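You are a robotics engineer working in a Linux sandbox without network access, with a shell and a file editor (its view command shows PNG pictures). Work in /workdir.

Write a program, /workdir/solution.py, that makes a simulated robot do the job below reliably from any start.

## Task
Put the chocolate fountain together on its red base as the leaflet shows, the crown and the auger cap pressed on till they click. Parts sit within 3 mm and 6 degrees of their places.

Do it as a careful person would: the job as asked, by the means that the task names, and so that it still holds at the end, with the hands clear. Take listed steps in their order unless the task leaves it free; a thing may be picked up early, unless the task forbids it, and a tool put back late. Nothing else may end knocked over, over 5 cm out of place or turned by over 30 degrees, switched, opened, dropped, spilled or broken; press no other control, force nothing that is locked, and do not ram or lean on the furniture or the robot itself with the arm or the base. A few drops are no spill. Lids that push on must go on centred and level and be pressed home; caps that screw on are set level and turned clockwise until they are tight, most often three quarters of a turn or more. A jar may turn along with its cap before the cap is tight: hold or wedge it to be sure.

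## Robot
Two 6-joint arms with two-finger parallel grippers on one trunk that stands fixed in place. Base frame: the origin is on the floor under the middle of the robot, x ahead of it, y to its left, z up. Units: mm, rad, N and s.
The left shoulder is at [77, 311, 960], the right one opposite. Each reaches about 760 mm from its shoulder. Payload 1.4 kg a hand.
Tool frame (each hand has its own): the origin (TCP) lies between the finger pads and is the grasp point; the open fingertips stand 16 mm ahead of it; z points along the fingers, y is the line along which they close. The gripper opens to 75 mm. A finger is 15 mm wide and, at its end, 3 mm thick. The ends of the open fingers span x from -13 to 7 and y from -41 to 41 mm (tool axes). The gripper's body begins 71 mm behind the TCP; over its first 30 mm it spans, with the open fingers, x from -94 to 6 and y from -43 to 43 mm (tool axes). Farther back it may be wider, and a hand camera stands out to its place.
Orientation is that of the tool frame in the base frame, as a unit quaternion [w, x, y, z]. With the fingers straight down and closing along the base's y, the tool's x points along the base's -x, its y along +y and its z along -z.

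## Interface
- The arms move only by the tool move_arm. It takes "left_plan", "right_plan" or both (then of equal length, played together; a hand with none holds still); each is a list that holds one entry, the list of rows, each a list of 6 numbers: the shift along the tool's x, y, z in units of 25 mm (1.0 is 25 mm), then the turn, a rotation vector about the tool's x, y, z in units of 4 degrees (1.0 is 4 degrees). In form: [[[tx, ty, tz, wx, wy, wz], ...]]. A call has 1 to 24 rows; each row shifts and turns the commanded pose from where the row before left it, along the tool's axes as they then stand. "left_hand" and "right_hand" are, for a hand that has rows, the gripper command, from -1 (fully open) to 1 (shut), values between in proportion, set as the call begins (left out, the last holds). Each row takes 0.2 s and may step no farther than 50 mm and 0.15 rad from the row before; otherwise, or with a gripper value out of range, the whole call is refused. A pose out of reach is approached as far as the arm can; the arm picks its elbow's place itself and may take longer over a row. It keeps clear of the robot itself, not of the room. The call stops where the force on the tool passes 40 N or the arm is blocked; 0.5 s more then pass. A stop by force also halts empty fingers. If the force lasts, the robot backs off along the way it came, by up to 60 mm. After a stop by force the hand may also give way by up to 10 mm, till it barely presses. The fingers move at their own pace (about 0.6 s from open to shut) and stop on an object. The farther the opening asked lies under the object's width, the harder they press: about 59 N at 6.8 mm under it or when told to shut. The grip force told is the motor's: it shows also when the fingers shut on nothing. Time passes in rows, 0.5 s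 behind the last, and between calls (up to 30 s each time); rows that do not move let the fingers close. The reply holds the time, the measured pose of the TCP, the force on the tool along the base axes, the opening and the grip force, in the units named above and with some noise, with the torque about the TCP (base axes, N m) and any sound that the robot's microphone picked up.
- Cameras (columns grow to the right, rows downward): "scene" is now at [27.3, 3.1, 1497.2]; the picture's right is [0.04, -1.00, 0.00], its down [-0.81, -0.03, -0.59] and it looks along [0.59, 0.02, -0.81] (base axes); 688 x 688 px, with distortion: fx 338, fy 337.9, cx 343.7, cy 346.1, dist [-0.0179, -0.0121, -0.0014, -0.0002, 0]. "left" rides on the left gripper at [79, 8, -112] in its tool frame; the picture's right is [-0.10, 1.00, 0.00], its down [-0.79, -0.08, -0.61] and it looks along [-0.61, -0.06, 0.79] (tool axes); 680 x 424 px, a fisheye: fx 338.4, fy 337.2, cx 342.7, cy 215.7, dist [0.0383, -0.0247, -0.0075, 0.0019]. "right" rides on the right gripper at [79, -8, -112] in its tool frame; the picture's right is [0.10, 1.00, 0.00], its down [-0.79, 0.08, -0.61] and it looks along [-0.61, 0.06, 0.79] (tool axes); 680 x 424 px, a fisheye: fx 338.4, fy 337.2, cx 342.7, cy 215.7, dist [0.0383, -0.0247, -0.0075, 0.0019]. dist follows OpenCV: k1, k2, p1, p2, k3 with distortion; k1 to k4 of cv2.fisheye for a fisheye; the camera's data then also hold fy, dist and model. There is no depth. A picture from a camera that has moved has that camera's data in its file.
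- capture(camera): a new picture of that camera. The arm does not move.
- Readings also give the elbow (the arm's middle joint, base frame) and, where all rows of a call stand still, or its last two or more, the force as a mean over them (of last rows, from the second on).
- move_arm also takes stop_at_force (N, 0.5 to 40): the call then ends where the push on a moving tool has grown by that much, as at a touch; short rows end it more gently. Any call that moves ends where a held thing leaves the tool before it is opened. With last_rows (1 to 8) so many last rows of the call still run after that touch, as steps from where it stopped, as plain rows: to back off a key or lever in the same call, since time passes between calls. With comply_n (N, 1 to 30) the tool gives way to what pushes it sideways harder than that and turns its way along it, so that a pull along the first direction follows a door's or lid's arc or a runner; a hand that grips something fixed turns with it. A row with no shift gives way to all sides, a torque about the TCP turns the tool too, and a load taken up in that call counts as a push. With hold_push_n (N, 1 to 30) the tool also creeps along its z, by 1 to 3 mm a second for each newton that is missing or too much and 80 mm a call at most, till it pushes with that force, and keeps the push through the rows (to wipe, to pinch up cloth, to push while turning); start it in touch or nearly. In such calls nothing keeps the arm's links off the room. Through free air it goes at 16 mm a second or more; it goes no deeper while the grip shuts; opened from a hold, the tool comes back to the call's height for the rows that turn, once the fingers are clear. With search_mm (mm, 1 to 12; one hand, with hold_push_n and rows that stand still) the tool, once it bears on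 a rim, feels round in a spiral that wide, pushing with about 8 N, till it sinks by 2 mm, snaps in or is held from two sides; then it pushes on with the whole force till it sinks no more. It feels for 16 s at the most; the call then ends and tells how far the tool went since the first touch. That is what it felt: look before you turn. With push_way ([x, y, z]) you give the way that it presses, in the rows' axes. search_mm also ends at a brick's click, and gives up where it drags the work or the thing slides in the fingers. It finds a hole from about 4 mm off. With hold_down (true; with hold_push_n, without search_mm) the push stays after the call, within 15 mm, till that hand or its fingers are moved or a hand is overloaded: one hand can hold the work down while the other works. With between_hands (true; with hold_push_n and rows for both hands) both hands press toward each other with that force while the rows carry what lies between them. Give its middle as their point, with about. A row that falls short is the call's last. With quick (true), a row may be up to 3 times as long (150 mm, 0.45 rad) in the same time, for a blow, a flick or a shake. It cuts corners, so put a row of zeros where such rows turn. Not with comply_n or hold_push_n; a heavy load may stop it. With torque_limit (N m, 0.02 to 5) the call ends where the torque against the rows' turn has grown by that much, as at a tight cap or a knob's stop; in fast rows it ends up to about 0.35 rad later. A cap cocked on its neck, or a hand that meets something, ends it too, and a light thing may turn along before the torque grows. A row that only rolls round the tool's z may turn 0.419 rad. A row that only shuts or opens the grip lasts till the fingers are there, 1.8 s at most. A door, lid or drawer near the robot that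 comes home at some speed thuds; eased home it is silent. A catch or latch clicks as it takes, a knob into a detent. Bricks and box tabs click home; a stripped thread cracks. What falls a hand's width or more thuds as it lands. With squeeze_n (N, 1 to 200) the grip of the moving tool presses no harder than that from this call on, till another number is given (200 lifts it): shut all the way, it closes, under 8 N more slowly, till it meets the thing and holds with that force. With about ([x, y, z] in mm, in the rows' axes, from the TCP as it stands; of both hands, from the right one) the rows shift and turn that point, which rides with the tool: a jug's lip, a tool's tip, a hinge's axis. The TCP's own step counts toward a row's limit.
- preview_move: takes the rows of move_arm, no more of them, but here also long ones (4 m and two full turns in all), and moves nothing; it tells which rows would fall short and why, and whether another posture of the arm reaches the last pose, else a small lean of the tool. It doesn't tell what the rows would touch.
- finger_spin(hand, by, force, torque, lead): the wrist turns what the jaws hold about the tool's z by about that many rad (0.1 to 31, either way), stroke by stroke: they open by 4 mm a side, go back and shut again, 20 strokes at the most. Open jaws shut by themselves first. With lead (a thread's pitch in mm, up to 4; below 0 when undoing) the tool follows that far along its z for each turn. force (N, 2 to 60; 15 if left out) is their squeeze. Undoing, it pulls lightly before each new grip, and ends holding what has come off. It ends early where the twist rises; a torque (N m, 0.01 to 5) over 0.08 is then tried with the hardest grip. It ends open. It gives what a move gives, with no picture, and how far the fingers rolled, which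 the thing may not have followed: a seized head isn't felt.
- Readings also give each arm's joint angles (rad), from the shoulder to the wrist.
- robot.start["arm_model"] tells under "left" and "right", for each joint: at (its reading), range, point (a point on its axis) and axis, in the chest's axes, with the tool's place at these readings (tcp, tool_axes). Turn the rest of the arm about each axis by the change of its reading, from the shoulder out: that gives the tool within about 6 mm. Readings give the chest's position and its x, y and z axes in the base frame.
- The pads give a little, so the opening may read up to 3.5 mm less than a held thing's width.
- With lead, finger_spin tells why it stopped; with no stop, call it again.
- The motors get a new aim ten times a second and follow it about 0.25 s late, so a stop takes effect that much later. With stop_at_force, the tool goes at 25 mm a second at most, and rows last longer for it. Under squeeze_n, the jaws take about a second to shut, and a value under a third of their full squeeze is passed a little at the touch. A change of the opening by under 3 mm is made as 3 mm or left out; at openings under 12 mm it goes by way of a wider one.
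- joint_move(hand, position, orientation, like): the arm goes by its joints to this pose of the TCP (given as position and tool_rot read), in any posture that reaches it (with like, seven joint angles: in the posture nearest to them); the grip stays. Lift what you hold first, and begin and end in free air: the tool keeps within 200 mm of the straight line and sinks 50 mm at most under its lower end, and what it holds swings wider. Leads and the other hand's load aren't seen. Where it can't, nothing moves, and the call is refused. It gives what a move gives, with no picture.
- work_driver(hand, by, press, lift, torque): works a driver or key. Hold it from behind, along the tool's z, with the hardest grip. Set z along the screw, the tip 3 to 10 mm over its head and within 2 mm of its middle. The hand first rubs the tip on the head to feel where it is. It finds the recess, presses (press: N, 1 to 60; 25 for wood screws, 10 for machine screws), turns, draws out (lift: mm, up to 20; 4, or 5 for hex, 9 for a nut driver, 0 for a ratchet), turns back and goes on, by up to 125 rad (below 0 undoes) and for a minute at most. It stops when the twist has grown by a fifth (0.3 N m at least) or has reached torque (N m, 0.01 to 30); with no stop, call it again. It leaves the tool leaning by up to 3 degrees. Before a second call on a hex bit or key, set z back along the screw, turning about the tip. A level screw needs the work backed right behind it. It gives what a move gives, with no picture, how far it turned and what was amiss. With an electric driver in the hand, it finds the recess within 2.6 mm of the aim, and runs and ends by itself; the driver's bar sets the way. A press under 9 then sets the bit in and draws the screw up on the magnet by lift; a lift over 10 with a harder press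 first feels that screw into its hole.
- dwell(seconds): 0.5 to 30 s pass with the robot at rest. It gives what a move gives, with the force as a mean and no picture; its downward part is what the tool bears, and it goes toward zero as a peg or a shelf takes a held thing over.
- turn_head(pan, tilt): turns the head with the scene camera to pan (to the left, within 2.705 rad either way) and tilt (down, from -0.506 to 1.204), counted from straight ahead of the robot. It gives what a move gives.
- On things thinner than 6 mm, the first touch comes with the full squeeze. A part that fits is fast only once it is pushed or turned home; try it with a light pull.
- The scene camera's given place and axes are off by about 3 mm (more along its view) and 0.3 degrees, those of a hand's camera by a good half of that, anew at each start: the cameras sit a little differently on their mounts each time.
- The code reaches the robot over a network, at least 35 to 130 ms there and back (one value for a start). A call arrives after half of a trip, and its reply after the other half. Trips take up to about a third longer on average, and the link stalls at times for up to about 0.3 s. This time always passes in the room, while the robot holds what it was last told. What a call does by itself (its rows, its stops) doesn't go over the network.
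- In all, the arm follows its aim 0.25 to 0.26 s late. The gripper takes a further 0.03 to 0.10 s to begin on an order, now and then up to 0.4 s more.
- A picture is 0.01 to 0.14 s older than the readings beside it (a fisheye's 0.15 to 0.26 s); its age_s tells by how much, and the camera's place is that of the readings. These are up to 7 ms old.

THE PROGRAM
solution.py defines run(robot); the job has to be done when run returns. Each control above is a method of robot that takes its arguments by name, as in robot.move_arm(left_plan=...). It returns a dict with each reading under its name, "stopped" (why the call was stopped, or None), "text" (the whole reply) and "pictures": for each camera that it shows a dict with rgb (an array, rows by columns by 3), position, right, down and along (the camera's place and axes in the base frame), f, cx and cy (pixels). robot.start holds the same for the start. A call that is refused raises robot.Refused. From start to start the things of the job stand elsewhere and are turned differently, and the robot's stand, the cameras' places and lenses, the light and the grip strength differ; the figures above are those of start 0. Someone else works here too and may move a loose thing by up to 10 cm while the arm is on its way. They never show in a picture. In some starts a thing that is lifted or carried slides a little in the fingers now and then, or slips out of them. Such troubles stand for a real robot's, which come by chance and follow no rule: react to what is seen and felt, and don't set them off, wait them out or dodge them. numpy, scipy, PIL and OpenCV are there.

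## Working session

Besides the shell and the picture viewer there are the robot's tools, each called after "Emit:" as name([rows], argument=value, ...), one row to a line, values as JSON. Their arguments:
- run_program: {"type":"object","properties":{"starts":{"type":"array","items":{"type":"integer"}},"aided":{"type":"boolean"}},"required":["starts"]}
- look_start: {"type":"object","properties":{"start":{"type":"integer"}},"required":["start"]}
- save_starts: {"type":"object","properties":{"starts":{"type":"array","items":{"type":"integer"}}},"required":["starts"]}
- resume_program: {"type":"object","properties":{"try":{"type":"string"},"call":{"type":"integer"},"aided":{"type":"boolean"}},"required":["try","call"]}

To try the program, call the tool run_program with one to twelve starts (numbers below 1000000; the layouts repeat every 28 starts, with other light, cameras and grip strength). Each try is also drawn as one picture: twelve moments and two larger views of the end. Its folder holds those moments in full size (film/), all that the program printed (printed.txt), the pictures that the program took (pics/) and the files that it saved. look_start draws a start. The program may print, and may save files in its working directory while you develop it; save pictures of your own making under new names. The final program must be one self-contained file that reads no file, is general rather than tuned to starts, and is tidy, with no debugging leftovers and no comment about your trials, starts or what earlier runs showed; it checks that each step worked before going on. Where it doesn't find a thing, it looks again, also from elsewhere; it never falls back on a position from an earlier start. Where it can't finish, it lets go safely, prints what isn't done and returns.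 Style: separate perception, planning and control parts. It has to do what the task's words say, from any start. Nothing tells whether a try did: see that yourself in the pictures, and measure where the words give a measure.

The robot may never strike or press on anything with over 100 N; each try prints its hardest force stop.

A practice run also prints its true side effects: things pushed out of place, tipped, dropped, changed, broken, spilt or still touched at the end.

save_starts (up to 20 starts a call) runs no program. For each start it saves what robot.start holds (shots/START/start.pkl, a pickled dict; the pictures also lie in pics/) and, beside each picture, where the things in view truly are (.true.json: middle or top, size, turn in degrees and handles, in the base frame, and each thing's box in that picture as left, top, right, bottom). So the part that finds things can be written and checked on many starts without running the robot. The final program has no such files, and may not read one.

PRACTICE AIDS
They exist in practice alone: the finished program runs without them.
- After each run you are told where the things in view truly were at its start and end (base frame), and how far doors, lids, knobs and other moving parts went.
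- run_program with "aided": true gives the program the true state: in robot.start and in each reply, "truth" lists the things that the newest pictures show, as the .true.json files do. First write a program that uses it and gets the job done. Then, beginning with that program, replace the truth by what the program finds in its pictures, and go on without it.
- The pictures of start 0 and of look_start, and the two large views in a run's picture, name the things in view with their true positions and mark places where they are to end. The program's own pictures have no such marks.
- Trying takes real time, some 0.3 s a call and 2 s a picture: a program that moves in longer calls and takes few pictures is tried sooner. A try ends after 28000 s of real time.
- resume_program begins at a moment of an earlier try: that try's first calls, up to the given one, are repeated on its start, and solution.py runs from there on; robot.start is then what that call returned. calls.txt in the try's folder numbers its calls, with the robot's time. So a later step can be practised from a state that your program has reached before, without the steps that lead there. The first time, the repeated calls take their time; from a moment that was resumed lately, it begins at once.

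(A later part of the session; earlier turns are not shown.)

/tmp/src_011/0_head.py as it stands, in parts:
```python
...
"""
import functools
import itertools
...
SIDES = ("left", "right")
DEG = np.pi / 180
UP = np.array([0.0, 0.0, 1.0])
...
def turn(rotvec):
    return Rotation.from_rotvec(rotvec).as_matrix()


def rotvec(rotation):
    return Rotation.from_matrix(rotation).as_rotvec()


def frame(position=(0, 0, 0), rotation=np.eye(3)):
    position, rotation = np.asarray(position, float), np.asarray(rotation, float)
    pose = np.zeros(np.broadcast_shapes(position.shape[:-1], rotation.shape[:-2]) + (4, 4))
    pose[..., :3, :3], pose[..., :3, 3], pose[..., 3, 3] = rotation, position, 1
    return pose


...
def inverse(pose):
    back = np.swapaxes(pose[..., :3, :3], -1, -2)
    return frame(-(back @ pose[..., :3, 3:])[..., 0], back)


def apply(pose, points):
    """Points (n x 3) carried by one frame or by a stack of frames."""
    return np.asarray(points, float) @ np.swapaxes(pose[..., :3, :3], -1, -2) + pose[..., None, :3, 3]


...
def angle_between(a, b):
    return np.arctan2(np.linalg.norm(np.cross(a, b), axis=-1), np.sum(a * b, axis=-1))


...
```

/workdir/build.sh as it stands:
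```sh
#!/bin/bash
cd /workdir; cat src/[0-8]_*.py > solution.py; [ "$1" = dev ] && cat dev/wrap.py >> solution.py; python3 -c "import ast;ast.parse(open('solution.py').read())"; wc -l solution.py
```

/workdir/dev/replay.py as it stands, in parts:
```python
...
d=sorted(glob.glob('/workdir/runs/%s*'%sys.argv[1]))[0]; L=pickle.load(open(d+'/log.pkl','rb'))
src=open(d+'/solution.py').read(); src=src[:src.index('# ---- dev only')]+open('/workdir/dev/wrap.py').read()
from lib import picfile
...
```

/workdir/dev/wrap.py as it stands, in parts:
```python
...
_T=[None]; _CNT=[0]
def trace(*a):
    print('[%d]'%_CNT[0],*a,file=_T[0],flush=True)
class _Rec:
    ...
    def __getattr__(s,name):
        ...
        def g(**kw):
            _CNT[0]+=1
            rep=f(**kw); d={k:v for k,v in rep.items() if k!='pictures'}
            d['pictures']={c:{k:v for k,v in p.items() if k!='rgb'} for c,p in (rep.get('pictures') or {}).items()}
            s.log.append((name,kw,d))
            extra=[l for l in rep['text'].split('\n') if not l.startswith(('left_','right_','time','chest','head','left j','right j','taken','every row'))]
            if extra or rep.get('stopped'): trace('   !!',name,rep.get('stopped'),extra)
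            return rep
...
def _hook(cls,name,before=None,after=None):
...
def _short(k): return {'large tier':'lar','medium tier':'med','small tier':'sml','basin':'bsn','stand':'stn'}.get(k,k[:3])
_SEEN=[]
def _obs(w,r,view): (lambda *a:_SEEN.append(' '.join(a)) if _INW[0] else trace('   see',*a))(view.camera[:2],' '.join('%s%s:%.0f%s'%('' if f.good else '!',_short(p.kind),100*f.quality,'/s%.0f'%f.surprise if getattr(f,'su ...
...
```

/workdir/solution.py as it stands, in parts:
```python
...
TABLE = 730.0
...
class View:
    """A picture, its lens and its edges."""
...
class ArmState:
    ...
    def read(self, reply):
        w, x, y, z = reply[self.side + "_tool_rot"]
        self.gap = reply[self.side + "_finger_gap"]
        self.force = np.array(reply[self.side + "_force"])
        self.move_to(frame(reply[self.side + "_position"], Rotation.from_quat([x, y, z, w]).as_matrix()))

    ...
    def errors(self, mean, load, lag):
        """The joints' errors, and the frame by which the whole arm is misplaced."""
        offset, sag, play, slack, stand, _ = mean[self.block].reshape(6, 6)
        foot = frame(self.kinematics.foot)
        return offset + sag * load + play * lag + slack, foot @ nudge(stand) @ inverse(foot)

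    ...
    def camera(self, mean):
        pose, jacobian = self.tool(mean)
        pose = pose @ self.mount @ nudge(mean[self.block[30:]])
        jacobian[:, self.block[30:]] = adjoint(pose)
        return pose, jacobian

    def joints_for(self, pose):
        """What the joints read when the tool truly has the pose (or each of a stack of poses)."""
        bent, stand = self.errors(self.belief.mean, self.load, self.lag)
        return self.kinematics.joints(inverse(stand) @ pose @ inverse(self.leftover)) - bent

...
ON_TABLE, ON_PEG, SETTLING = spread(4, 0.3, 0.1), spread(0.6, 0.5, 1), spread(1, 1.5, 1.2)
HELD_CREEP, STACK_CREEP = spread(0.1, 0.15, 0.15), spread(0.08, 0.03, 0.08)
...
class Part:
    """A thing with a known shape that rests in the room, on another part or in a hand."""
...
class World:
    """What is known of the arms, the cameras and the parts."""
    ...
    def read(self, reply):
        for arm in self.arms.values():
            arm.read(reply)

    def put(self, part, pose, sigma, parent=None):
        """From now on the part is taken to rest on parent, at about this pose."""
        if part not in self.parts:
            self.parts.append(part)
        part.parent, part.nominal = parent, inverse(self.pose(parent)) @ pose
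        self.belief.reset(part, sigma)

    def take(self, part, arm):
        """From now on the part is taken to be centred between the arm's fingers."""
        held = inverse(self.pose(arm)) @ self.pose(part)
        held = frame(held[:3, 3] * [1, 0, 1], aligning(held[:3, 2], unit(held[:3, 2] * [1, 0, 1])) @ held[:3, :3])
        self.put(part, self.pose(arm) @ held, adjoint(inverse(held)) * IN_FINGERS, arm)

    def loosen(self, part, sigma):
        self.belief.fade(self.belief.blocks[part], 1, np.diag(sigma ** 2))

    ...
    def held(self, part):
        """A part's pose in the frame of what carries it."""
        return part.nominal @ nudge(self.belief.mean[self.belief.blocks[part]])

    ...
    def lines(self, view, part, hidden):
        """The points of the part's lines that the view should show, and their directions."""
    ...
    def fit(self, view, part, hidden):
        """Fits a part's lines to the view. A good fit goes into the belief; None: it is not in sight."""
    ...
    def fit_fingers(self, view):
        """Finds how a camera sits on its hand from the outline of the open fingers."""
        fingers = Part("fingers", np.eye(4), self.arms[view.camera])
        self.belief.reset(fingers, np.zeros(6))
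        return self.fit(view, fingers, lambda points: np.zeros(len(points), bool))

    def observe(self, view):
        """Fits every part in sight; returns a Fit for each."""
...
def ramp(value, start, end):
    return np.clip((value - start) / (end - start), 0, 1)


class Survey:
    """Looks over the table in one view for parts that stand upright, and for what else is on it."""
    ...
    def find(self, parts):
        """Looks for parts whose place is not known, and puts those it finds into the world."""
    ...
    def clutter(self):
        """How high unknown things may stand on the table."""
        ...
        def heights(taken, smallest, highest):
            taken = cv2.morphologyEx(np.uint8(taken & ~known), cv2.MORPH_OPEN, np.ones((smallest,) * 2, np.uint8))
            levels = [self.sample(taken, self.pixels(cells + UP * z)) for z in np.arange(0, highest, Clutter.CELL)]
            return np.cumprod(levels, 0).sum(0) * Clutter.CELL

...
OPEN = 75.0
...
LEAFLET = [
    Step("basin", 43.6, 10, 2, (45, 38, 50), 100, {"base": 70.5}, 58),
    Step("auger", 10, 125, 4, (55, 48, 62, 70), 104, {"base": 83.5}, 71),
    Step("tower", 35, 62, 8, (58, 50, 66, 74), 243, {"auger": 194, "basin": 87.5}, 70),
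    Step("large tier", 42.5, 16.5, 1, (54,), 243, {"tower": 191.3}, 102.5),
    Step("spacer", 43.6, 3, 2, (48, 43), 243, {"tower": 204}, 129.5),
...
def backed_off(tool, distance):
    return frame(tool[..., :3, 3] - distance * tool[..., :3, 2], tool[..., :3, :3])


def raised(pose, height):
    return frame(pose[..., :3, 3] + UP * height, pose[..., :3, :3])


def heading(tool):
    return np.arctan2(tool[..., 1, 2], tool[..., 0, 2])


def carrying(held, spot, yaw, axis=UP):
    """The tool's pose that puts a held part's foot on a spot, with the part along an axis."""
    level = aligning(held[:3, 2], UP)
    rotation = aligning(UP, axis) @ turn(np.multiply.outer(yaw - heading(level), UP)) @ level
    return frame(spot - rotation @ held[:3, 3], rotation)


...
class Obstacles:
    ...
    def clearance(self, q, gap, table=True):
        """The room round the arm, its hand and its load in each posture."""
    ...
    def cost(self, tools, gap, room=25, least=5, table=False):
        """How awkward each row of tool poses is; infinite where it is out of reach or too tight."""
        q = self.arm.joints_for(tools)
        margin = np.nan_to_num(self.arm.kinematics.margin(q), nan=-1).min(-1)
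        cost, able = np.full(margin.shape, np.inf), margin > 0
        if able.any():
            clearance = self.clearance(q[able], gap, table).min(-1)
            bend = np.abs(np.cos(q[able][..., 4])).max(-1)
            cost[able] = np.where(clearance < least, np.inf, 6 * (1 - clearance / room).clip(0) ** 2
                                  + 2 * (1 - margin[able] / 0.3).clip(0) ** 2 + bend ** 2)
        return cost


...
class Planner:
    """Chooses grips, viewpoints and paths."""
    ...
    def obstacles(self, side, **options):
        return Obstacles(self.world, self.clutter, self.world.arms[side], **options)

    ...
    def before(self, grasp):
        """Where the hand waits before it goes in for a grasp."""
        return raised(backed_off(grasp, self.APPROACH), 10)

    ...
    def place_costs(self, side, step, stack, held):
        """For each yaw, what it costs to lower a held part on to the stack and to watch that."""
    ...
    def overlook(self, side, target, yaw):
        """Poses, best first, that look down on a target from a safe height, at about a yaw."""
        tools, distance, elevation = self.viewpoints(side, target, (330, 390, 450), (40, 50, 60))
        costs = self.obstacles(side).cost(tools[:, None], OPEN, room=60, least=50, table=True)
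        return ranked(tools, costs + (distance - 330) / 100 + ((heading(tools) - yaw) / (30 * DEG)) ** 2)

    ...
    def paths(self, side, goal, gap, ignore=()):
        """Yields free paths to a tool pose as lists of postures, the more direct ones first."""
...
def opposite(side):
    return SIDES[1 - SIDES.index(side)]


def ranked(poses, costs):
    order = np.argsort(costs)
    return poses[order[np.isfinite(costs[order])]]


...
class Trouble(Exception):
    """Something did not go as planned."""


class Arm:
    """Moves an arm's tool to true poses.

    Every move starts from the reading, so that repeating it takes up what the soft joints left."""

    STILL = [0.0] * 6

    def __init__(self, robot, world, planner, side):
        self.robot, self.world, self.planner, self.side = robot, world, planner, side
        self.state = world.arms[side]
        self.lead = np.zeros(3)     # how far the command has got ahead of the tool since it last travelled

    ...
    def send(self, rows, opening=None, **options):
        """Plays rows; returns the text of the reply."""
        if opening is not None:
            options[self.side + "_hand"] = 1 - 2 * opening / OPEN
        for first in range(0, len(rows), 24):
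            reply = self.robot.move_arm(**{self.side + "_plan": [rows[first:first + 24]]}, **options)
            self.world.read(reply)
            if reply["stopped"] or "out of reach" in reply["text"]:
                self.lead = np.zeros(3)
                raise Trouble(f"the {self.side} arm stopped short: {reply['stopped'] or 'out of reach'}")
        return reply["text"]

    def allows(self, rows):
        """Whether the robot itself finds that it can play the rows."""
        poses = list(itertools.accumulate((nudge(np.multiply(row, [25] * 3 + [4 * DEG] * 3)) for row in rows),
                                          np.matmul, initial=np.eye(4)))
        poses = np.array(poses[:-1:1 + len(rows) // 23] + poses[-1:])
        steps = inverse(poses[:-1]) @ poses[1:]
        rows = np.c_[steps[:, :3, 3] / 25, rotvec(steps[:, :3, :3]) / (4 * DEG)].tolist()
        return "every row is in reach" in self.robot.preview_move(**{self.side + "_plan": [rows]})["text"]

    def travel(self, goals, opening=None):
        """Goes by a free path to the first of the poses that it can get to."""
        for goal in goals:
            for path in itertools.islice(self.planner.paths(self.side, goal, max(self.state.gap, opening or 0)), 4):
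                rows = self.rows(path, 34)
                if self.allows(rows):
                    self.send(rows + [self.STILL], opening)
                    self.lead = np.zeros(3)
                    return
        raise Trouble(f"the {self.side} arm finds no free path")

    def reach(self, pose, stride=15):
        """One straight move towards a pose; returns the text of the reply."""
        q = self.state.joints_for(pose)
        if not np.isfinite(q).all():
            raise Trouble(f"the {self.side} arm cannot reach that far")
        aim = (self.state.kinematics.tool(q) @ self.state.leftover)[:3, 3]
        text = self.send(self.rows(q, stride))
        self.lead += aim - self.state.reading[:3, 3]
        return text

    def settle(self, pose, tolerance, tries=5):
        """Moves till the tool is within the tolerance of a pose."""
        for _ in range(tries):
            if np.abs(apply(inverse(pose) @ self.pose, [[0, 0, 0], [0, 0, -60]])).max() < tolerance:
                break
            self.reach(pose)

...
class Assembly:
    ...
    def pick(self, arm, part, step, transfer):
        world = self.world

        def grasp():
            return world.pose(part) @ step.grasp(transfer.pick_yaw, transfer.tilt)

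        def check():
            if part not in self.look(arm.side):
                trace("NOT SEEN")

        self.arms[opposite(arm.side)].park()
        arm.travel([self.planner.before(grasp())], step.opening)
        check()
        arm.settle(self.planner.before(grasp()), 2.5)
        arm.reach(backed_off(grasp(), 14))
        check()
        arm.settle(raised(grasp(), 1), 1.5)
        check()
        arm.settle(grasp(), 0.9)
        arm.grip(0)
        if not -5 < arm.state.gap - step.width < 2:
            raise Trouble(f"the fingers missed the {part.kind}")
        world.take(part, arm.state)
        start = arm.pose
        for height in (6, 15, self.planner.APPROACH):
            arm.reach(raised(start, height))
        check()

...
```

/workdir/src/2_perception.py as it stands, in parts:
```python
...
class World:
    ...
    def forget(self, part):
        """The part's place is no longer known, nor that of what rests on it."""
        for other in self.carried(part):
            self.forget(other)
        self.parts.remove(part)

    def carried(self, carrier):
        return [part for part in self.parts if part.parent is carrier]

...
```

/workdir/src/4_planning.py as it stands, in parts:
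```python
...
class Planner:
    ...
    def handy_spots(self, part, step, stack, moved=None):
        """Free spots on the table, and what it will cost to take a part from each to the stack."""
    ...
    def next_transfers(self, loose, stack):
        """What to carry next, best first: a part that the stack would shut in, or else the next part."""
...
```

View /workdir/dev/a.png

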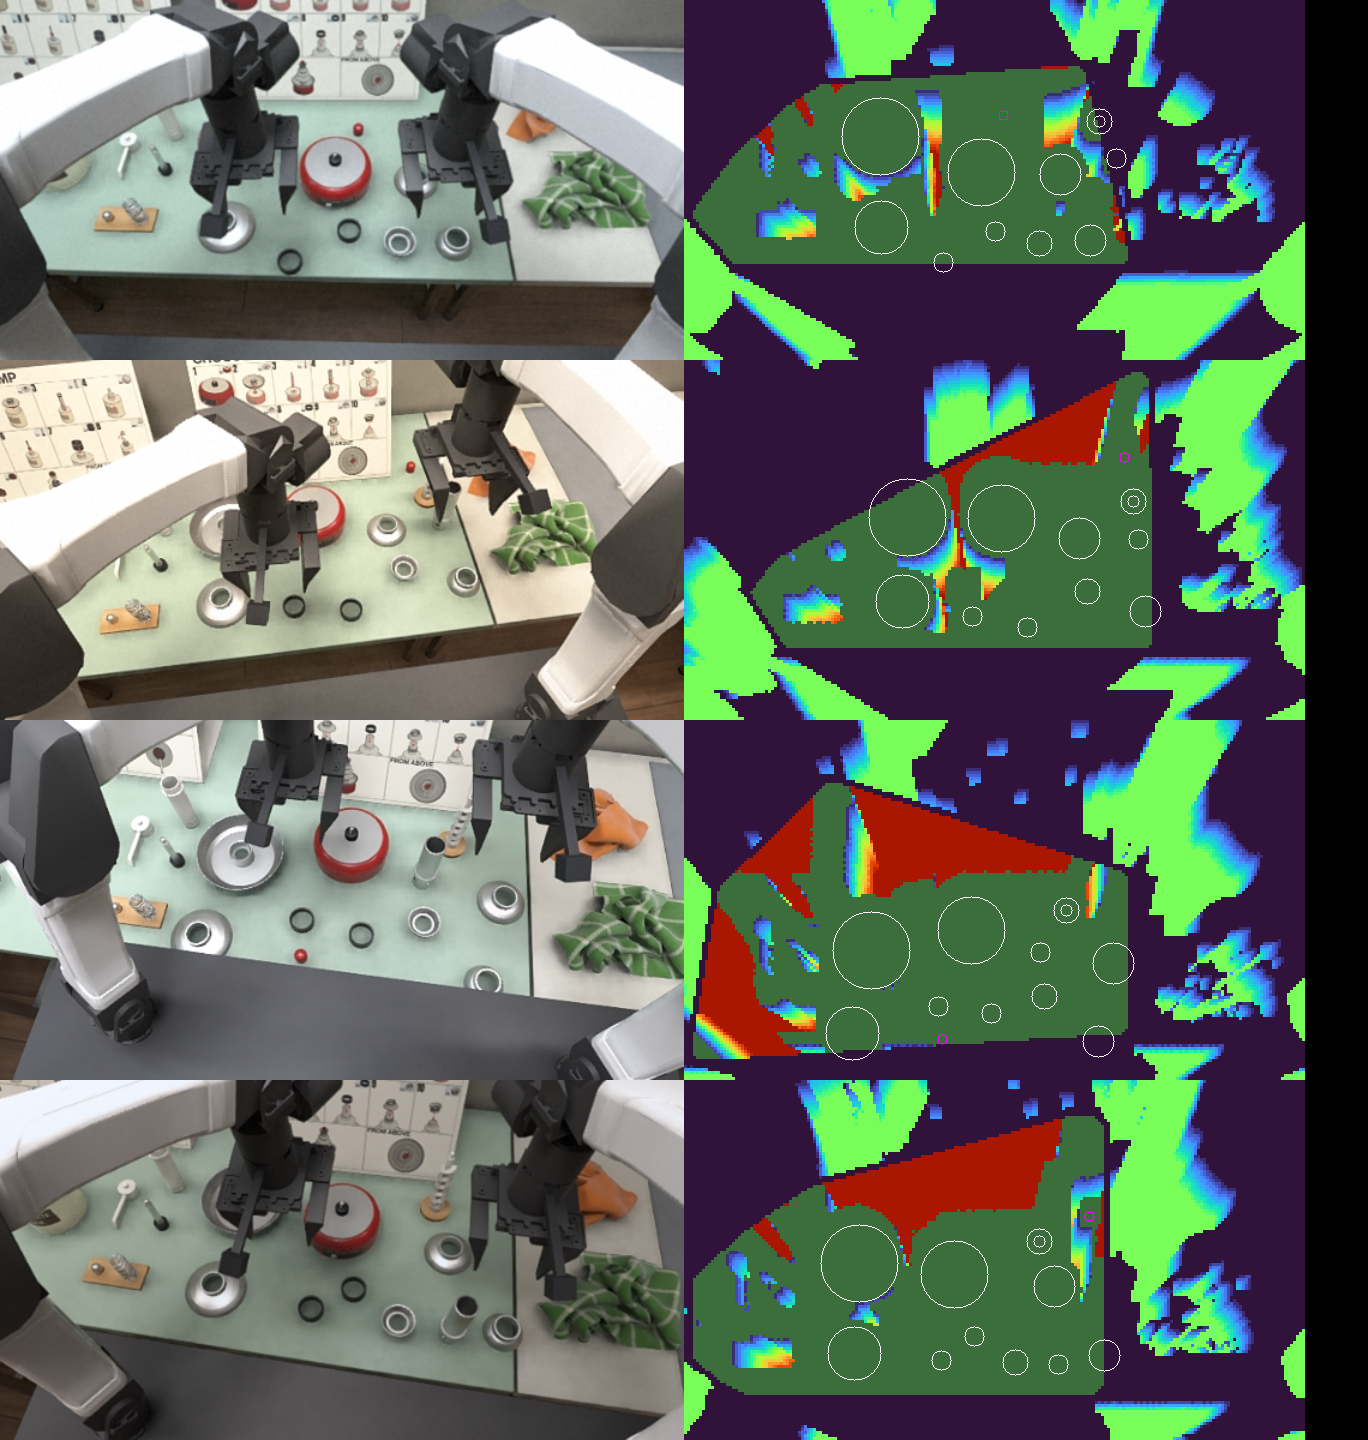

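```bash
cd /workdir; cat > src/5_control.py <<'E'


# ============================================================== Control

class Trouble(Exception):
    """Something did not go as planned."""


class Eyes:
    """Takes pictures and fits the world to them."""

    def __init__(self, robot, world):
        self.robot, self.world = robot, world

    def picture(self, camera):
        return View(camera, self.robot.capture(camera=camera)["pictures"][camera])

    def recognise(self, views):
        """The parts that the views show where they are expected."""
        return {part for view in views for part, fit in self.world.observe(view).items() if fit.good}

    def look(self, *cameras):
        return self.recognise([self.picture(camera) for camera in cameras])


class Arm:
    """Moves an arm's tool to true poses.

    Every move starts from the reading, so that repeating it takes up what the soft joints left."""

    STILL = [0.0] * 6
    STIFFNESS = np.array([80, 80, 80, 12, 12, 12])    # of the joints, in N m per rad

    def __init__(self, robot, world, planner, side):
        self.robot, self.world, self.planner, self.side = robot, world, planner, side
        self.state = world.arms[side]
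        self.lead = np.zeros(6)     # how far the joints' commands have got ahead since the arm last travelled
        self.snapped = False

    @property
    def pose(self):
        return self.world.pose(self.state)

    @staticmethod
    def rows_through(poses):
        steps = inverse(poses[:-1]) @ poses[1:]
        return np.c_[steps[:, :3, 3] / 25, rotvec(steps[:, :3, :3]) / (4 * DEG)].tolist()

    def commands(self, postures, stride):
        """The commanded poses, one to a row, that lead through the postures; slower at both ends."""
        poses = self.state.kinematics.tool(np.vstack([self.state.q, postures]) + self.lead) @ self.state.leftover
        places, rotations = poses[:, :3, 3], Rotation.from_matrix(poses[:, :3, :3])
        lengths = np.maximum(np.linalg.norm(np.diff(places, axis=0), axis=1),
                             300 * (rotations[:-1].inv() * rotations[1:]).magnitude()) + 1e-6
        run, marks = np.r_[0, np.cumsum(lengths)], [0]
        while marks[-1] < run[-1]:
            marks.append(marks[-1] + min(stride, 9 + 0.45 * min(marks[-1], run[-1] - marks[-1])))
        marks = np.minimum(np.array(marks) * run[-1] / marks[-1], run[-1])
        return frame(interp1d(run, places, axis=0)(marks), Slerp(run, rotations)(marks).as_matrix())

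    def send(self, rows, opening=None):
        """Plays rows, and lets the arm come to rest."""
        rows = rows + [self.STILL] * 2
        options = {} if opening is None else {self.side + "_hand": 1 - 2 * opening / OPEN}
        for first in range(0, len(rows), 24):
            reply = self.robot.move_arm(**{self.side + "_plan": [rows[first:first + 24]]}, **options)
            self.world.read(reply)
            self.snapped |= any(word in line for line in reply["text"].splitlines() if "heard" in line
                                for word in ("snap", "click"))
            if reply["stopped"] or "out of reach" in reply["text"]:
                raise Trouble(f"the {self.side} arm stopped short: {reply['stopped'] or 'out of reach'}")

    def allows(self, poses):
        """Whether the robot itself finds that it can go through the poses."""
        rows = self.rows_through(poses[np.r_[0:len(poses) - 1:1 + len(poses) // 23, -1]])
        return "every row is in reach" in self.robot.preview_move(**{self.side + "_plan": [rows]})["text"]

    def travel(self, goals, opening=None):
        """Goes by a free path to the first of the poses that it can get to."""
        self.lead = np.zeros(6)
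        for goal in goals:
            for path in itertools.islice(self.planner.paths(self.side, goal, max(self.state.gap, opening or 0)), 4):
                poses = self.commands(path, 34)
                if self.allows(poses):
                    return self.send(self.rows_through(poses), opening)
        raise Trouble(f"the {self.side} arm finds no free path")

    def park(self):
        parked = self.planner.parked(self.side)
        if np.linalg.norm(self.pose[:3, 3] - parked[:3, 3]) > 40:
            self.travel([parked])

    def shift(self, change):
        """Moves the joints' commands by a change, in a straight line."""
        command = self.state.q + self.lead + change
        try:
            self.send(self.rows_through(self.commands(self.state.q + change, 15)))
        finally:
            self.lead = command - self.state.q

    def way_to(self, pose):
        change = self.state.joints_for(pose) - self.state.q
        if not np.isfinite(change).all():
            raise Trouble(f"the {self.side} arm cannot reach that far")
        return change

    def reach(self, pose):
        self.shift(self.way_to(pose))

    def settle(self, pose, tolerance):
        """Moves till the tool is within the tolerance of a pose."""
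        for _ in range(5):
            if np.abs(apply(inverse(pose) @ self.pose, [[0, 0, 0], [0, 0, -60]])).max() < tolerance:
                break
            self.reach(pose)

    def press(self, pose, forces):
        """Bears straight down at a pose with growing force till something snaps, and lets up again."""
        start = self.state.q + self.lead
        try:
            for force in forces:
                spring = (force - self.state.push) * self.state.levers / self.STIFFNESS
                self.state.push = force
                self.shift(0.6 * self.way_to(pose) - spring)
                if self.snapped:
                    break
        finally:
            self.state.push = 0.0
            self.shift(start - self.state.q - self.lead)

    def grip(self, opening):
        self.send([self.STILL] * 2, opening)


class Hand(Arm):
    """Takes parts and lowers them along lines.

    A line is a function that gives the latest estimate of a frame at the table's height, with z along the line."""

    def __init__(self, robot, world, planner, eyes, side):
        super().__init__(robot, world, planner, side)
        self.eyes = eyes
        self.stall = 0.0    # how far the hand was told to go down since it last did

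    @property
    def part(self):
        return next(iter(self.world.carried(self.state)), None)

    def holds(self, step):
        return -5 < self.state.gap - step.width < 3

    def aim_at(self, part):
        view = self.eyes.picture(self.side)
        if part not in self.eyes.recognise([view]):
            self.world.loosen(part, ON_TABLE)
            if part not in self.eyes.recognise([view]):
                self.world.forget(part)
                raise Trouble(f"the {part.kind} is not where it was")

    def pick(self, transfer):
        part, step = transfer.part, transfer.step

        def grasp():
            return self.world.pose(part) @ step.grasp(transfer.yaw, transfer.tilt)

        self.travel([self.planner.before(grasp())], step.opening)
        self.aim_at(part)
        self.settle(self.planner.before(grasp()), 2.5)
        self.reach(backed_off(grasp(), 14))
        self.aim_at(part)
        self.settle(raised(grasp(), 1), 1.5)
        self.settle(grasp(), 0.9)
        self.grip(0)
        if not self.holds(step):
            self.grip(step.opening)
            self.world.loosen(part, ON_TABLE)
            raise Trouble(f"the fingers missed the {part.kind}")
        self.world.take(part, self.state)

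    def inspect(self, *others):
        """Finds how the held part sits in the fingers; returns all parts that were seen."""
        part, views = self.part, [self.eyes.picture(camera) for camera in (self.side, *others)]
        self.world.loosen(part, HELD_CREEP)
        seen = self.eyes.recognise(views[:1])
        for doubt in (1, 3):
            if part not in seen:
                self.world.take(part, self.state, doubt)
                seen = self.eyes.recognise(views[:1])
        seen |= self.eyes.recognise(views[1:])
        if part not in seen:
            raise Trouble(f"the {part.kind} does not show between the fingers")
        return seen

    def standing(self, line):
        """How far up the line the held part's foot is, and how far beside it."""
        x, y, z = (inverse(line()) @ self.world.pose(self.part))[:3, 3]
        return z, np.hypot(x, y)

    def steer(self, line, drop):
        """Moves the held part down by drop, and on to the line."""
        pose, height = self.world.pose(self.part), self.standing(line)[0]
        lean = np.cross(pose[:3, 2], line()[:3, 2])
        righting = turn(lean * ramp(np.linalg.norm(lean), 0.4 * DEG, 1.2 * DEG))
        self.reach(frame(apply(line(), [UP * (height - drop)])[0], righting) @ frame(-pose[:3, 3]) @ self.pose)
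        sunk = height - self.standing(line)[0]
        self.stall = 0.0 if drop > 0 and sunk > max(1, 0.6 * drop) else max(0.0, self.stall + drop - sunk)

    def glide(self, line, height):
        """Moves the held part up or down the line to about a height, unless it lands on something."""
        for _ in range(14):
            over = self.standing(line)[0] - height
            if abs(over) < 3 or over > 0 and self.stall > 12:
                break
            self.steer(line, np.clip(0.9 * over, -25, 25))

    def ease(self, line):
        """Takes back most of the push that has built up."""
        if self.stall > 4:
            self.steer(line, 2 - self.stall)
        self.stall = 0.0

    def thread(self, line, gate, watch):
        """Brings the held part's foot past a narrow fit, starting anew where it lands on a rim."""
        for attempt in range(6):
            self.glide(line, gate + 8)
            watch()
            for _ in range(14):
                height, aside = self.standing(line)
                over = height - gate
                if over < -2.5:
                    return
                if self.stall > 10:
                    break
                lined_up = aside < 0.6 and over < 3.5 or over < -0.8
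                self.steer(line, over + 4 if lined_up else np.clip(over - 1.5, 0.5, 4))
                if attempt:
                    watch()
            self.ease(line)
            self.steer(line, -6)
            watch()
        raise Trouble(f"the {self.part.kind} does not find its way on")

    def sink(self, line, seat, watch):
        """Lowers the held part till it rests; returns whether that is at its seat."""
        for patience in (12, 20, 35):
            for _ in range(24):
                over = self.standing(line)[0] - seat
                if over < -2 or over < 2.5 and self.stall > 4:
                    return True
                if self.stall > patience:
                    break
                self.steer(line, np.clip(0.8 * over - 1, 4, 8 if self.stall > 6 else 25))
            self.ease(line)
            watch()
        return False

    def release(self, step, pose, parent):
        """Lets go of the held part, which is to come to rest at a pose, and backs off."""
        start = self.pose
        self.world.put(self.part, pose, SETTLING, parent)
        self.grip(step.opening)
        self.reach(backed_off(start, 60))
E
cat > src/6_job.py <<'E'


# ============================================================== The job

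class Assembly:
    """Finds the parts and mounts them one by one."""

    ATTEMPTS = 7
    PRESSING = np.arange(3, 28, 3)

    def __init__(self, robot):
        self.world = World(robot.start)
        self.planner, self.eyes = Planner(self.world), Eyes(robot, self.world)
        self.hands = {side: Hand(robot, self.world, self.planner, self.eyes, side) for side in SIDES}
        self.base, self.stand = Part("base"), Part("stand")
        self.stack, self.loose = [self.base], [Part(step.kind) for step in LEAFLET]
        for side in SIDES:
            self.world.fit_fingers(View(side, robot.start["pictures"][side]))

    # ---------------------------------------------------------- keeping track of the parts

    def missing(self):
        return [part for part in [self.base, *self.loose] if part not in self.world.parts]

    def search(self, view):
        """Looks in a view for the parts that are missing or no longer where they were."""
        world = self.world
        doubted = [part for part, fit in world.observe(view).items() if not fit.good and part.parent is None]
        wanted = [self.stand if part.kind == "auger" else part for part in self.missing()]
        places = {part: world.pose(part) for part in doubted if not world.carried(part) or part is self.stand}
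        for part in places:
            world.forget(part)
        wanted = [part for part in dict.fromkeys([*places, *wanted]) if part not in world.parts]
        if wanted:
            for part in Survey(world, view).find(wanted):
                if part in places:
                    world.put(part, places[part], ON_TABLE)
        for part in self.missing():
            if part.kind == "auger" and self.stand in world.parts:
                world.put(part, raised(world.pose(self.stand), 10), ON_PEG, self.stand)

    def look_round(self, thorough):
        """Looks over the table with both hands' cameras, which also tells the arms' errors."""
        middle = np.mean([self.world.pose(part)[:3, 3] for part in self.world.carried(None)] or [[450, 0, TABLE]], 0)
        for hand, inward in zip(self.hands.values(), (-1, 1)):
            for yaw, aside in ((40, -100), (5, 0), (75, 60)):
                if hand.part is None and (thorough or self.missing()):
                    hand.travel(self.planner.overlook(hand.side, middle + [0, aside * inward, 0], yaw * inward * DEG)[:6])
                    self.search(self.eyes.picture(hand.side))
            hand.park()

    def review(self):
        """Clears the view and checks from above where everything is."""
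        for hand in self.hands.values():
            hand.park()
        scene, first = self.eyes.picture("scene"), self.planner.clutter is None
        self.search(scene)
        if first or self.missing():
            self.planner.clutter = Survey(self.world, scene).clutter(self.planner.clutter)
            self.look_round(thorough=first)
            self.world.observe(scene)
        self.planner.clutter = Survey(self.world, scene).clutter(None if first else self.planner.clutter)
        if self.missing():
            raise Trouble("cannot find: " + ", ".join(part.kind for part in self.missing()))

    # ---------------------------------------------------------- moving the parts

    def axis(self, kind):
        """The line along a part of the stack."""
        part, seat = next((part, seat) for part, seat in zip(self.stack, [0] + [step.seat for step in LEAFLET])
                          if part.kind == kind)
        return lambda: self.world.pose(part) @ frame(-UP * seat)

    def lift(self, hand, step):
        """Raises a held part clear of the table or of the stack."""
        line = self.axis("base")
        if hand.standing(line)[1] < 25:
            hand.glide(line, step.hover + 5)
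        else:
            start = hand.pose
            for height in (6, 15, self.planner.APPROACH):
                hand.reach(raised(start, height))

    def set_down(self, hand, step, spots, costs):
        part = hand.part
        tool = self.planner.set_down(hand.side, part, step, self.world.held(part), spots, costs)[1]
        if tool is None:
            raise Trouble(f"there is no room to set the {part.kind} down")
        line = functools.partial(frame, (tool @ self.world.held(part))[:3, 3])
        hand.travel([raised(tool, self.planner.APPROACH)])
        hand.inspect()
        hand.sink(line, 0, hand.inspect)
        hand.ease(line)
        hand.release(step, frame(np.r_[self.world.pose(part)[:2, 3], TABLE]), None)
        hand.aim_at(part)

    def mount(self, hand, step):
        world, part, watcher = self.world, hand.part, self.hands[opposite(hand.side)]

        def watch():
            for other in self.stack:
                world.loosen(other, STACK_CREEP)
            if hand.inspect(watcher.side).isdisjoint(self.stack):
                raise Trouble("the fountain is not where it was")

        foot = world.pose(self.base)[:3, 3]
        costs = self.planner.place_costs(hand.side, part, step, self.stack, world.held(part))
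        hand.travel(ranked(carrying(world.held(part), foot + UP * (step.hover + 5), self.planner.YAWS), costs)[:4])
        watcher.travel(self.planner.watch(watcher.side, step, foot)[:8], OPEN)
        world.take(part, hand.state)
        watch()
        hand.snapped, hand.stall = False, 0.0
        for kind, gate in step.gates.items():
            line = self.axis(kind)
            hand.thread(line, gate, watch)
        seated = hand.sink(line, step.seat, watch)
        hand.ease(line)
        if step.clicks and seated and not hand.snapped:
            hand.press(hand.pose, self.PRESSING)
        hand.release(step, line() @ frame(UP * step.seat) if seated else world.pose(part), self.base)
        if part not in self.eyes.look(*SIDES):
            trace("NOT SEEN SEATED")
        if not seated or step.clicks and not hand.snapped:
            raise Trouble(f"the {part.kind} has not gone home")
        self.loose[self.loose.index(part)] = self.loose[0]
        self.stack.append(part)
        del self.loose[0]

    def advance(self, failures):
        """Carries one part on to the stack, or to a better place on the table."""
        step = LEAFLET[len(self.stack) - 1]
        self.review()
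        hand = next((hand for hand in self.hands.values() if hand.part), None)
        if hand:
            step = LEAFLET[len(self.stack) - 1 + self.loose.index(hand.part)]
            return self.set_down(hand, step, *self.planner.handy_spots(hand.part, step, self.stack))
        transfers = self.planner.next_transfers(self.loose, self.stack)
        if not transfers:
            raise Trouble(f"the {step.kind} is out of reach")
        transfer = transfers[failures % len(transfers)]
        hand = self.hands[transfer.side]
        hand.pick(transfer)
        self.lift(hand, transfer.step)
        hand.inspect()
        if transfer.stopover is None:
            self.mount(hand, step)
        else:
            self.set_down(hand, transfer.step, [transfer.stopover], [0])

    def withdraw(self):
        """Gets the hands out from among the things after any trouble."""
        for hand in self.hands.values():
            hand.lead, hand.stall, part = np.zeros(6), 0.0, hand.part
            step = next((step for step in LEAFLET if part and step.kind == part.kind), None)
            if part and hand.holds(step):
                self.lift(hand, step)
                continue
            if part:
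                self.world.forget(part)
            if self.planner.obstacles(hand.side).clearance(hand.state.q, hand.state.gap) < 20:
                hand.reach(self.planner.before(hand.pose))

    def run(self):
        failures = 0
        while self.loose and failures < self.ATTEMPTS:
            left = len(self.loose)
            try:
                self.advance(failures)
                failures *= len(self.loose) == left
            except Trouble as trouble:
                print("Trouble:", trouble)
                failures += 1
                with contextlib.suppress(Trouble):
                    self.withdraw()
        for hand in self.hands.values():
            hand.park()
        print("Not mounted: " + ", ".join(part.kind for part in self.loose) if self.loose else "The fountain is together.")


def run(robot):
    Assembly(robot).run()
E
sed -i 's/^import functools/import contextlib\nimport functools/' src/0_head.py
python3 - <<'E'
s=open('/workdir/dev/wrap.py').read()
a=s.index('_SEEN=[]')
s=s[:a]+'''_FOCUS=set(); _ALL=[True]
def _obs(w,r,view): trace('   see',view.camera[:2],' '.join('%s%s:%.0f%s'%('' if f.good else '!',_short(p.kind),100*f.quality,'/s%.0f'%f.surprise if f.surprise>8 else '') for p,f in r.items() if _ALL[0] or view.camera=='scene' or p.kind in _FOCUS))
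def _v(x,n=1): return ','.join('%.*f'%(n,v) for v in x)
def _lead(h): return (h.state.kinematics.tool(h.state.q+h.lead)-h.state.kinematics.tool(h.state.q))[:3,3]
def _steer(h,r,line,drop):
    seen=inverse(line())@h.world.pose(h.part)
    trace('  steer %.1f h=%.1f off %s ln %s stall %.1f lead %s F %s'%(drop,seen[2,3],_v(seen[:2,3]),_v(seen[:2,2]/DEG),h.stall,_v(_lead(h)),_v(h.state.force,0)))
def _insp(h,r,*a):
    k=h.world.held(h.part); trace('  held',_v(np.r_[k[:3,3],np.arctan2(-k[0,2],-k[2,2])/DEG]),'gap',h.state.gap,'at',_v(h.world.pose(h.part)[:3,3]))
def _shift(h,r,*a):
    if h.state.push or _PR[0]: trace('  push',h.state.push,'part',_v(h.world.pose(h.part)[:3,3]),'ln',_v(h.world.pose(h.part)[:2,2]/DEG),'lead',_v(_lead(h)),'F',_v(h.state.force))
_PR=[0]
def _focus(*kinds): _FOCUS.clear(); _FOCUS.update(kinds); _ALL[0]=False
def _stack(A,*a,**k):
    W=A.world
    trace('STACK base',_v(W.pose(A.base)[:3,3]),*['| %s %s %.1f'%(_short(p.kind),_v((inverse(W.pose(A.base))@W.pose(p))[:3,3]),angle_between(W.pose(p)[:3,2],UP)/DEG) for p in A.stack[1:][-3:]],'t=%.0f'%(_tm.time()-_T0[0]))
_SNAP={}; _T0=[0]; _LAST={}
def _snap(w,view):
    key=lambda t: t if t is None or isinstance(t,str) else t.side if isinstance(t,ArmState) else id(t)
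    _SNAP.setdefault(view.n,dict(camera=view.camera,mean=w.belief.mean.copy(),cov=w.belief.cov.astype(np.float64),blocks={key(k):v for k,v in w.belief.blocks.items()},
        parts=[(id(p),p.kind,p.nominal.copy(),key(p.parent)) for p in w.parts],arms={s:{k:getattr(a,k) for k in('reading','q','lag','weight','levers','push','leftover','gap','force')} for s,a in w.arms.items()}))
def _review(A,r):
    new=[p for p in A.world.carried(None) if np.linalg.norm(A.world.pose(p)[:3,3]-_LAST.get(p,0))>4]
    _LAST.update({p:A.world.pose(p)[:3,3] for p in new})
    if new: trace('FOUND',*['%s %s'%(_short(p.kind),_v(A.world.pose(p)[:3,3],0)) for p in new])
    _SNAP['review',_CNT[0]]=A.planner.clutter.heights.astype(np.uint8)
def install():
    _hook(Eyes,'picture',after=lambda s,r,c:setattr(r,'n',_CNT[0]))
    _hook(World,'observe',before=_snap,after=_obs)
    _hook(Arm,'travel',after=lambda s,r,*a,**k: trace(' travel',s.side,_v(s.pose[:3,3],0),'yaw %.0f tilt %.0f'%(heading(s.pose)/DEG,angle_between(s.pose[:3,2],-UP)/DEG)))
    _hook(Arm,'grip',after=lambda s,r,o: trace(' grip',s.side,o,'gap',s.state.gap,'at',_v(s.pose[:3,3]),'lead',_v(_lead(s))))
    for n in ('reach','send','park'): _hook(Arm,n)
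    _hook(Arm,'shift',after=_shift); _hook(Arm,'press',before=lambda *a:_PR.__setitem__(0,1),after=lambda *a:_PR.__setitem__(0,0))
    _hook(Hand,'steer',after=_steer); _hook(Hand,'inspect',after=_insp); _hook(Hand,'aim_at')
    _hook(Assembly,'review',before=lambda *a,**k:_ALL.__setitem__(0,True),after=_review)
    _hook(Hand,'pick',before=lambda h,t:_focus(t.part.kind) or trace('PICK',t.part.kind,_v(h.world.pose(t.part)[:3,3],0),t.side,'tilt %.0f yaw %.0f cost %.1f'%(t.tilt/DEG,t.yaw/DEG,t.cost),'' if t.stopover is None else 'RELAY to '+_v(t.stopover,0)))
    _hook(Assembly,'mount',before=lambda A,h,step,*a:_focus(step.kind,*step.gates) or trace('MOUNT',step.kind),after=_stack)
    _hook(Assembly,'set_down',before=lambda *a:trace('SETDOWN')); _hook(Assembly,'advance'); _hook(Assembly,'withdraw',before=lambda *a:trace('WITHDRAW'))
    _hook(Hand,'thread',after=lambda A,r,*a:trace(' threaded'))
    _hook(Hand,'sink',after=lambda A,r,*a:trace(' sunk',r))
_run=run
def run(robot):
    _T[0]=open('trace.txt','w'); install(); rec=_Rec(robot); _T0[0]=_tm.time()
    try: (_DEV or _run)(rec)
    except Exception: print(_tb.format_exc()[-300:]); trace(_tb.format_exc())
    finally:
        _pk.dump(rec.log,open('log.pkl','wb')); _pk.dump(_SNAP,open('snap.pkl','wb')); print('wall %.0f cpu %.0f'%(_tm.time()-_T0[0],_tm.process_time()))
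_DEV=None
'''
open('/workdir/dev/wrap.py','w').write(s)
E
./build.sh dev; cat >> solution.py <<'E'
def _DEV(robot):
    A=Assembly(robot); A.review(); A.review()
E
```

```text
1813 solution.py
```

Emit:
run_program(starts=[29,45,48,49])

```text
start 29: the program ran to its end; ended at 50 s after 28 calls; force stops 0; side effects: none; picture: runs/012_start29/film.png
truly, at the start (base frame, mm): fountain base middle [502.0, 25.0, 772.0], turned -86.0 degrees; fountain basin middle [575.0, 226.0, 745.0], turned -82.0 degrees; fountain auger middle [605.0, -212.0, 819.0], turned -119.0 degrees; fountain tower middle [530.0, -245.0, 797.0], turned -2.0 degrees; large tier middle [392.0, 224.0, 743.0], turned 147.0 degrees; tier spacer middle [323.0, 100.0, 738.0], turned 22.0 degrees; medium tier middle [499.0, -133.0, 743.0], turned -91.0 degrees; tier spacer middle [385.0, -3.0, 738.0], turned -90.0 degrees; small tier middle [366.0, -193.0, 743.0], turned 174.0 degrees; fountain crown middle [360.0, -92.0, 742.0], turned 106.0 degrees; auger cap middle [617.0, -19.0, 742.0], turned -55.0 degrees; pump spring middle [400.0, 383.0, 768.0], turned -90.0 degrees; peg stand middle [605.0, -212.0, 741.0], turned -119.0 degrees; green tea towel middle [477.0, -458.0, 747.0], its own corners [[456.0, -369.0, 731.0], [415.0, -425.0, 731.0], [550.0, -536.0, 731.0], [575.0, -411.0, 732.0]], 27% lying open
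truly, at the end (base frame, mm): fountain base middle [502.0, 25.0, 772.0], turned -86.0 degrees; fountain basin middle [575.0, 226.0, 745.0], turned -82.0 degrees; fountain auger middle [605.0, -212.0, 819.0], turned -119.0 degrees; fountain tower middle [530.0, -245.0, 797.0], turned -2.0 degrees; large tier middle [392.0, 224.0, 743.0], turned 147.0 degrees; tier spacer middle [323.0, 100.0, 738.0], turned 22.0 degrees; medium tier middle [499.0, -133.0, 743.0], turned -91.0 degrees; tier spacer middle [385.0, -3.0, 738.0], turned -90.0 degrees; small tier middle [366.0, -193.0, 743.0], turned 174.0 degrees; fountain crown middle [360.0, -92.0, 742.0], turned 106.0 degrees; auger cap middle [617.0, -19.0, 742.0], turned -55.0 degrees; pump spring middle [400.0, 383.0, 768.0], turned -90.0 degrees; valve ball middle [400.0, 443.0, 749.0], turned -90.0 degrees; small parts board middle [400.0, 413.0, 742.0], turned -90.0 degrees; green tea towel middle [477.0, -458.0, 747.0], its own corners [[456.0, -369.0, 731.0], [415.0, -425.0, 731.0], [550.0, -536.0, 731.0], [575.0, -411.0, 732.0]], 27% lying open; pump plunger middle [510.0, 363.0, 774.0], turned -90.0 degrees
wall 51 cpu 13

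start 45: the program ran to its end; ended at 49 s after 28 calls; force stops 0; side effects: none; picture: runs/012_start45/film.png
truly, at the start (base frame, mm): fountain base middle [427.0, 44.0, 772.0], turned 99.0 degrees; fountain basin middle [386.0, 244.0, 745.0], turned -88.0 degrees; fountain auger middle [466.0, -145.0, 819.0], turned -93.0 degrees; fountain tower middle [383.0, -94.0, 797.0], turned -61.0 degrees; large tier middle [220.0, 282.0, 743.0], turned 179.0 degrees; tier spacer middle [261.0, 4.0, 738.0], turned -50.0 degrees; medium tier middle [360.0, -240.0, 743.0], turned -5.0 degrees; tier spacer middle [274.0, 111.0, 738.0], turned -28.0 degrees; small tier middle [204.0, -210.0, 743.0], turned 121.0 degrees; fountain crown middle [295.0, -101.0, 742.0], turned -107.0 degrees; auger cap middle [209.0, 102.0, 742.0], turned 61.0 degrees; peg stand middle [466.0, -145.0, 741.0], turned -93.0 degrees; pump plunger middle [360.0, 363.0, 774.0], turned -90.0 degrees; pump barrel middle [450.0, 363.0, 794.0], turned -90.0 degrees; pump spring middle [250.0, 383.0, 768.0], turned -90.0 degrees; leaflet middle [639.0, 33.0, 863.0], turned -90.0 degrees
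truly, at the end (base frame, mm): fountain base middle [427.0, 44.0, 772.0], turned 99.0 degrees; fountain basin middle [386.0, 244.0, 745.0], turned -88.0 degrees; fountain auger middle [466.0, -145.0, 819.0], turned -93.0 degrees; fountain tower middle [383.0, -94.0, 797.0], turned -61.0 degrees; large tier middle [220.0, 282.0, 743.0], turned 179.0 degrees; tier spacer middle [261.0, 4.0, 738.0], turned -50.0 degrees; medium tier middle [360.0, -240.0, 743.0], turned -5.0 degrees; tier spacer middle [274.0, 111.0, 738.0], turned -28.0 degrees; small tier middle [204.0, -210.0, 743.0], turned 121.0 degrees; fountain crown middle [295.0, -101.0, 742.0], turned -107.0 degrees; auger cap middle [209.0, 102.0, 742.0], turned 61.0 degrees; pump spring middle [250.0, 383.0, 768.0], turned -90.0 degrees; green tea towel middle [327.0, -458.0, 747.0], its own corners [[306.0, -369.0, 731.0], [265.0, -425.0, 731.0], [400.0, -537.0, 731.0], [425.0, -411.0, 732.0]], 27% lying open; pump plunger middle [360.0, 363.0, 774.0], turned -90.0 degrees; valve ball middle [250.0, 443.0, 749.0], turned -90.0 degrees; pump barrel middle [450.0, 363.0, 794.0], turned -90.0 degrees
wall 52 cpu 13

start 48: the program ran to its end; ended at 49 s after 28 calls; force stops 0; side effects: none; picture: runs/012_start48/film.png
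truly, at the start (base frame, mm): fountain base middle [413.0, 44.0, 772.0], turned -94.0 degrees; fountain basin middle [431.0, 227.0, 745.0], turned -93.0 degrees; fountain auger middle [450.0, -227.0, 819.0], turned -110.0 degrees; fountain tower middle [358.0, -241.0, 797.0], turned 36.0 degrees; large tier middle [244.0, 234.0, 743.0], turned -122.0 degrees; tier spacer middle [273.0, -72.0, 738.0], turned -68.0 degrees; medium tier middle [388.0, -106.0, 743.0], turned -83.0 degrees; tier spacer middle [220.0, 5.0, 738.0], turned -114.0 degrees; small tier middle [266.0, -230.0, 743.0], turned -84.0 degrees; fountain crown middle [188.0, -112.0, 742.0], turned 3.0 degrees; auger cap middle [481.0, -92.0, 742.0], turned 58.0 degrees; peg stand middle [450.0, -227.0, 741.0], turned -110.0 degrees; pump spring middle [250.0, 383.0, 768.0], turned -90.0 degrees; pump plunger middle [360.0, 363.0, 774.0], turned -90.0 degrees; pump barrel middle [450.0, 362.0, 794.0], turned -90.0 degrees; green tea towel middle [327.0, -458.0, 747.0], its own corners [[306.0, -369.0, 731.0], [265.0, -425.0, 731.0], [400.0, -537.0, 731.0], [425.0, -411.0, 732.0]], 27% lying open
truly, at the end (base frame, mm): fountain base middle [413.0, 44.0, 772.0], turned -94.0 degrees; fountain basin middle [431.0, 227.0, 745.0], turned -93.0 degrees; fountain auger middle [450.0, -227.0, 819.0], turned -110.0 degrees; fountain tower middle [358.0, -241.0, 797.0], turned 36.0 degrees; large tier middle [244.0, 234.0, 743.0], turned -122.0 degrees; tier spacer middle [273.0, -72.0, 738.0], turned -68.0 degrees; medium tier middle [388.0, -106.0, 743.0], turned -83.0 degrees; tier spacer middle [220.0, 5.0, 738.0], turned -114.0 degrees; small tier middle [266.0, -230.0, 743.0], turned -84.0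 degrees; fountain crown middle [188.0, -112.0, 742.0], turned 3.0 degrees; auger cap middle [481.0, -92.0, 742.0], turned 58.0 degrees; pump spring middle [250.0, 383.0, 768.0], turned -90.0 degrees; green tea towel middle [327.0, -458.0, 747.0], its own corners [[306.0, -369.0, 731.0], [265.0, -425.0, 731.0], [400.0, -537.0, 731.0], [425.0, -411.0, 732.0]], 27% lying open; pump plunger middle [360.0, 363.0, 774.0], turned -90.0 degrees; valve ball middle [250.0, 443.0, 749.0], turned -90.0 degrees; sauce crock middle [360.0, 573.0, 782.0], turned -90.0 degrees
wall 52 cpu 13

start 49: the program ran to its end; ended at 50 s after 28 calls; force stops 0; side effects: none; picture: runs/012_start49/film.png
truly, at the start (base frame, mm): fountain base middle [398.0, 39.0, 772.0], turned -86.0 degrees; fountain basin middle [430.0, 229.0, 745.0], turned -92.0 degrees; fountain auger middle [527.0, -222.0, 819.0], turned -94.0 degrees; fountain tower middle [416.0, -241.0, 797.0], turned 100.0 degrees; large tier middle [236.0, 188.0, 743.0], turned -174.0 degrees; tier spacer middle [227.0, 300.0, 738.0], turned 140.0 degrees; medium tier middle [382.0, -143.0, 743.0], turned -162.0 degrees; tier spacer middle [260.0, -49.0, 738.0], turned 107.0 degrees; small tier middle [254.0, -254.0, 743.0], turned 15.0 degrees; fountain crown middle [275.0, 44.0, 742.0], turned 79.0 degrees; auger cap middle [230.0, -184.0, 742.0], turned 9.0 degrees; peg stand middle [527.0, -222.0, 741.0], turned -94.0 degrees; green tea towel middle [327.0, -458.0, 747.0], its own corners [[306.0, -369.0, 731.0], [265.0, -425.0, 731.0], [400.0, -537.0, 731.0], [425.0, -411.0, 732.0]], 27% lying open; orange napkin middle [550.0, -431.0, 748.0], its own corners [[585.0, -424.0, 731.0],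 [628.0, -464.0, 738.0], [615.0, -472.0, 734.0], [469.0, -329.0, 731.0]], 23% lying open; leaflet middle [639.0, 37.0, 863.0], turned -89.0 degrees; pump plunger middle [360.0, 363.0, 774.0], turned -90.0 degrees
truly, at the end (base frame, mm): fountain base middle [398.0, 39.0, 772.0], turned -86.0 degrees; fountain basin middle [430.0, 229.0, 745.0], turned -92.0 degrees; fountain auger middle [527.0, -222.0, 819.0], turned -94.0 degrees; fountain tower middle [416.0, -241.0, 797.0], turned 100.0 degrees; large tier middle [236.0, 188.0, 743.0], turned -174.0 degrees; tier spacer middle [227.0, 300.0, 738.0], turned 140.0 degrees; medium tier middle [382.0, -143.0, 743.0], turned -162.0 degrees; tier spacer middle [260.0, -49.0, 738.0], turned 107.0 degrees; small tier middle [254.0, -254.0, 743.0], turned 15.0 degrees; fountain crown middle [275.0, 44.0, 742.0], turned 79.0 degrees; auger cap middle [230.0, -184.0, 742.0], turned 9.0 degrees; pump spring middle [250.0, 383.0, 768.0], turned -90.0 degrees; green tea towel middle [327.0, -458.0, 747.0], its own corners [[306.0, -369.0, 731.0], [265.0, -425.0, 731.0], [400.0, -537.0, 731.0], [425.0, -411.0, 732.0]], 27% lying open; pump plunger middle [360.0, 363.0, 774.0], turned -90.0 degrees; valve ball middle [250.0, 443.0, 749.0], turned -90.0 degrees; pump barrel middle [450.0, 362.0, 794.0], turned -90.0 degrees
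wall 50 cpu 14
```

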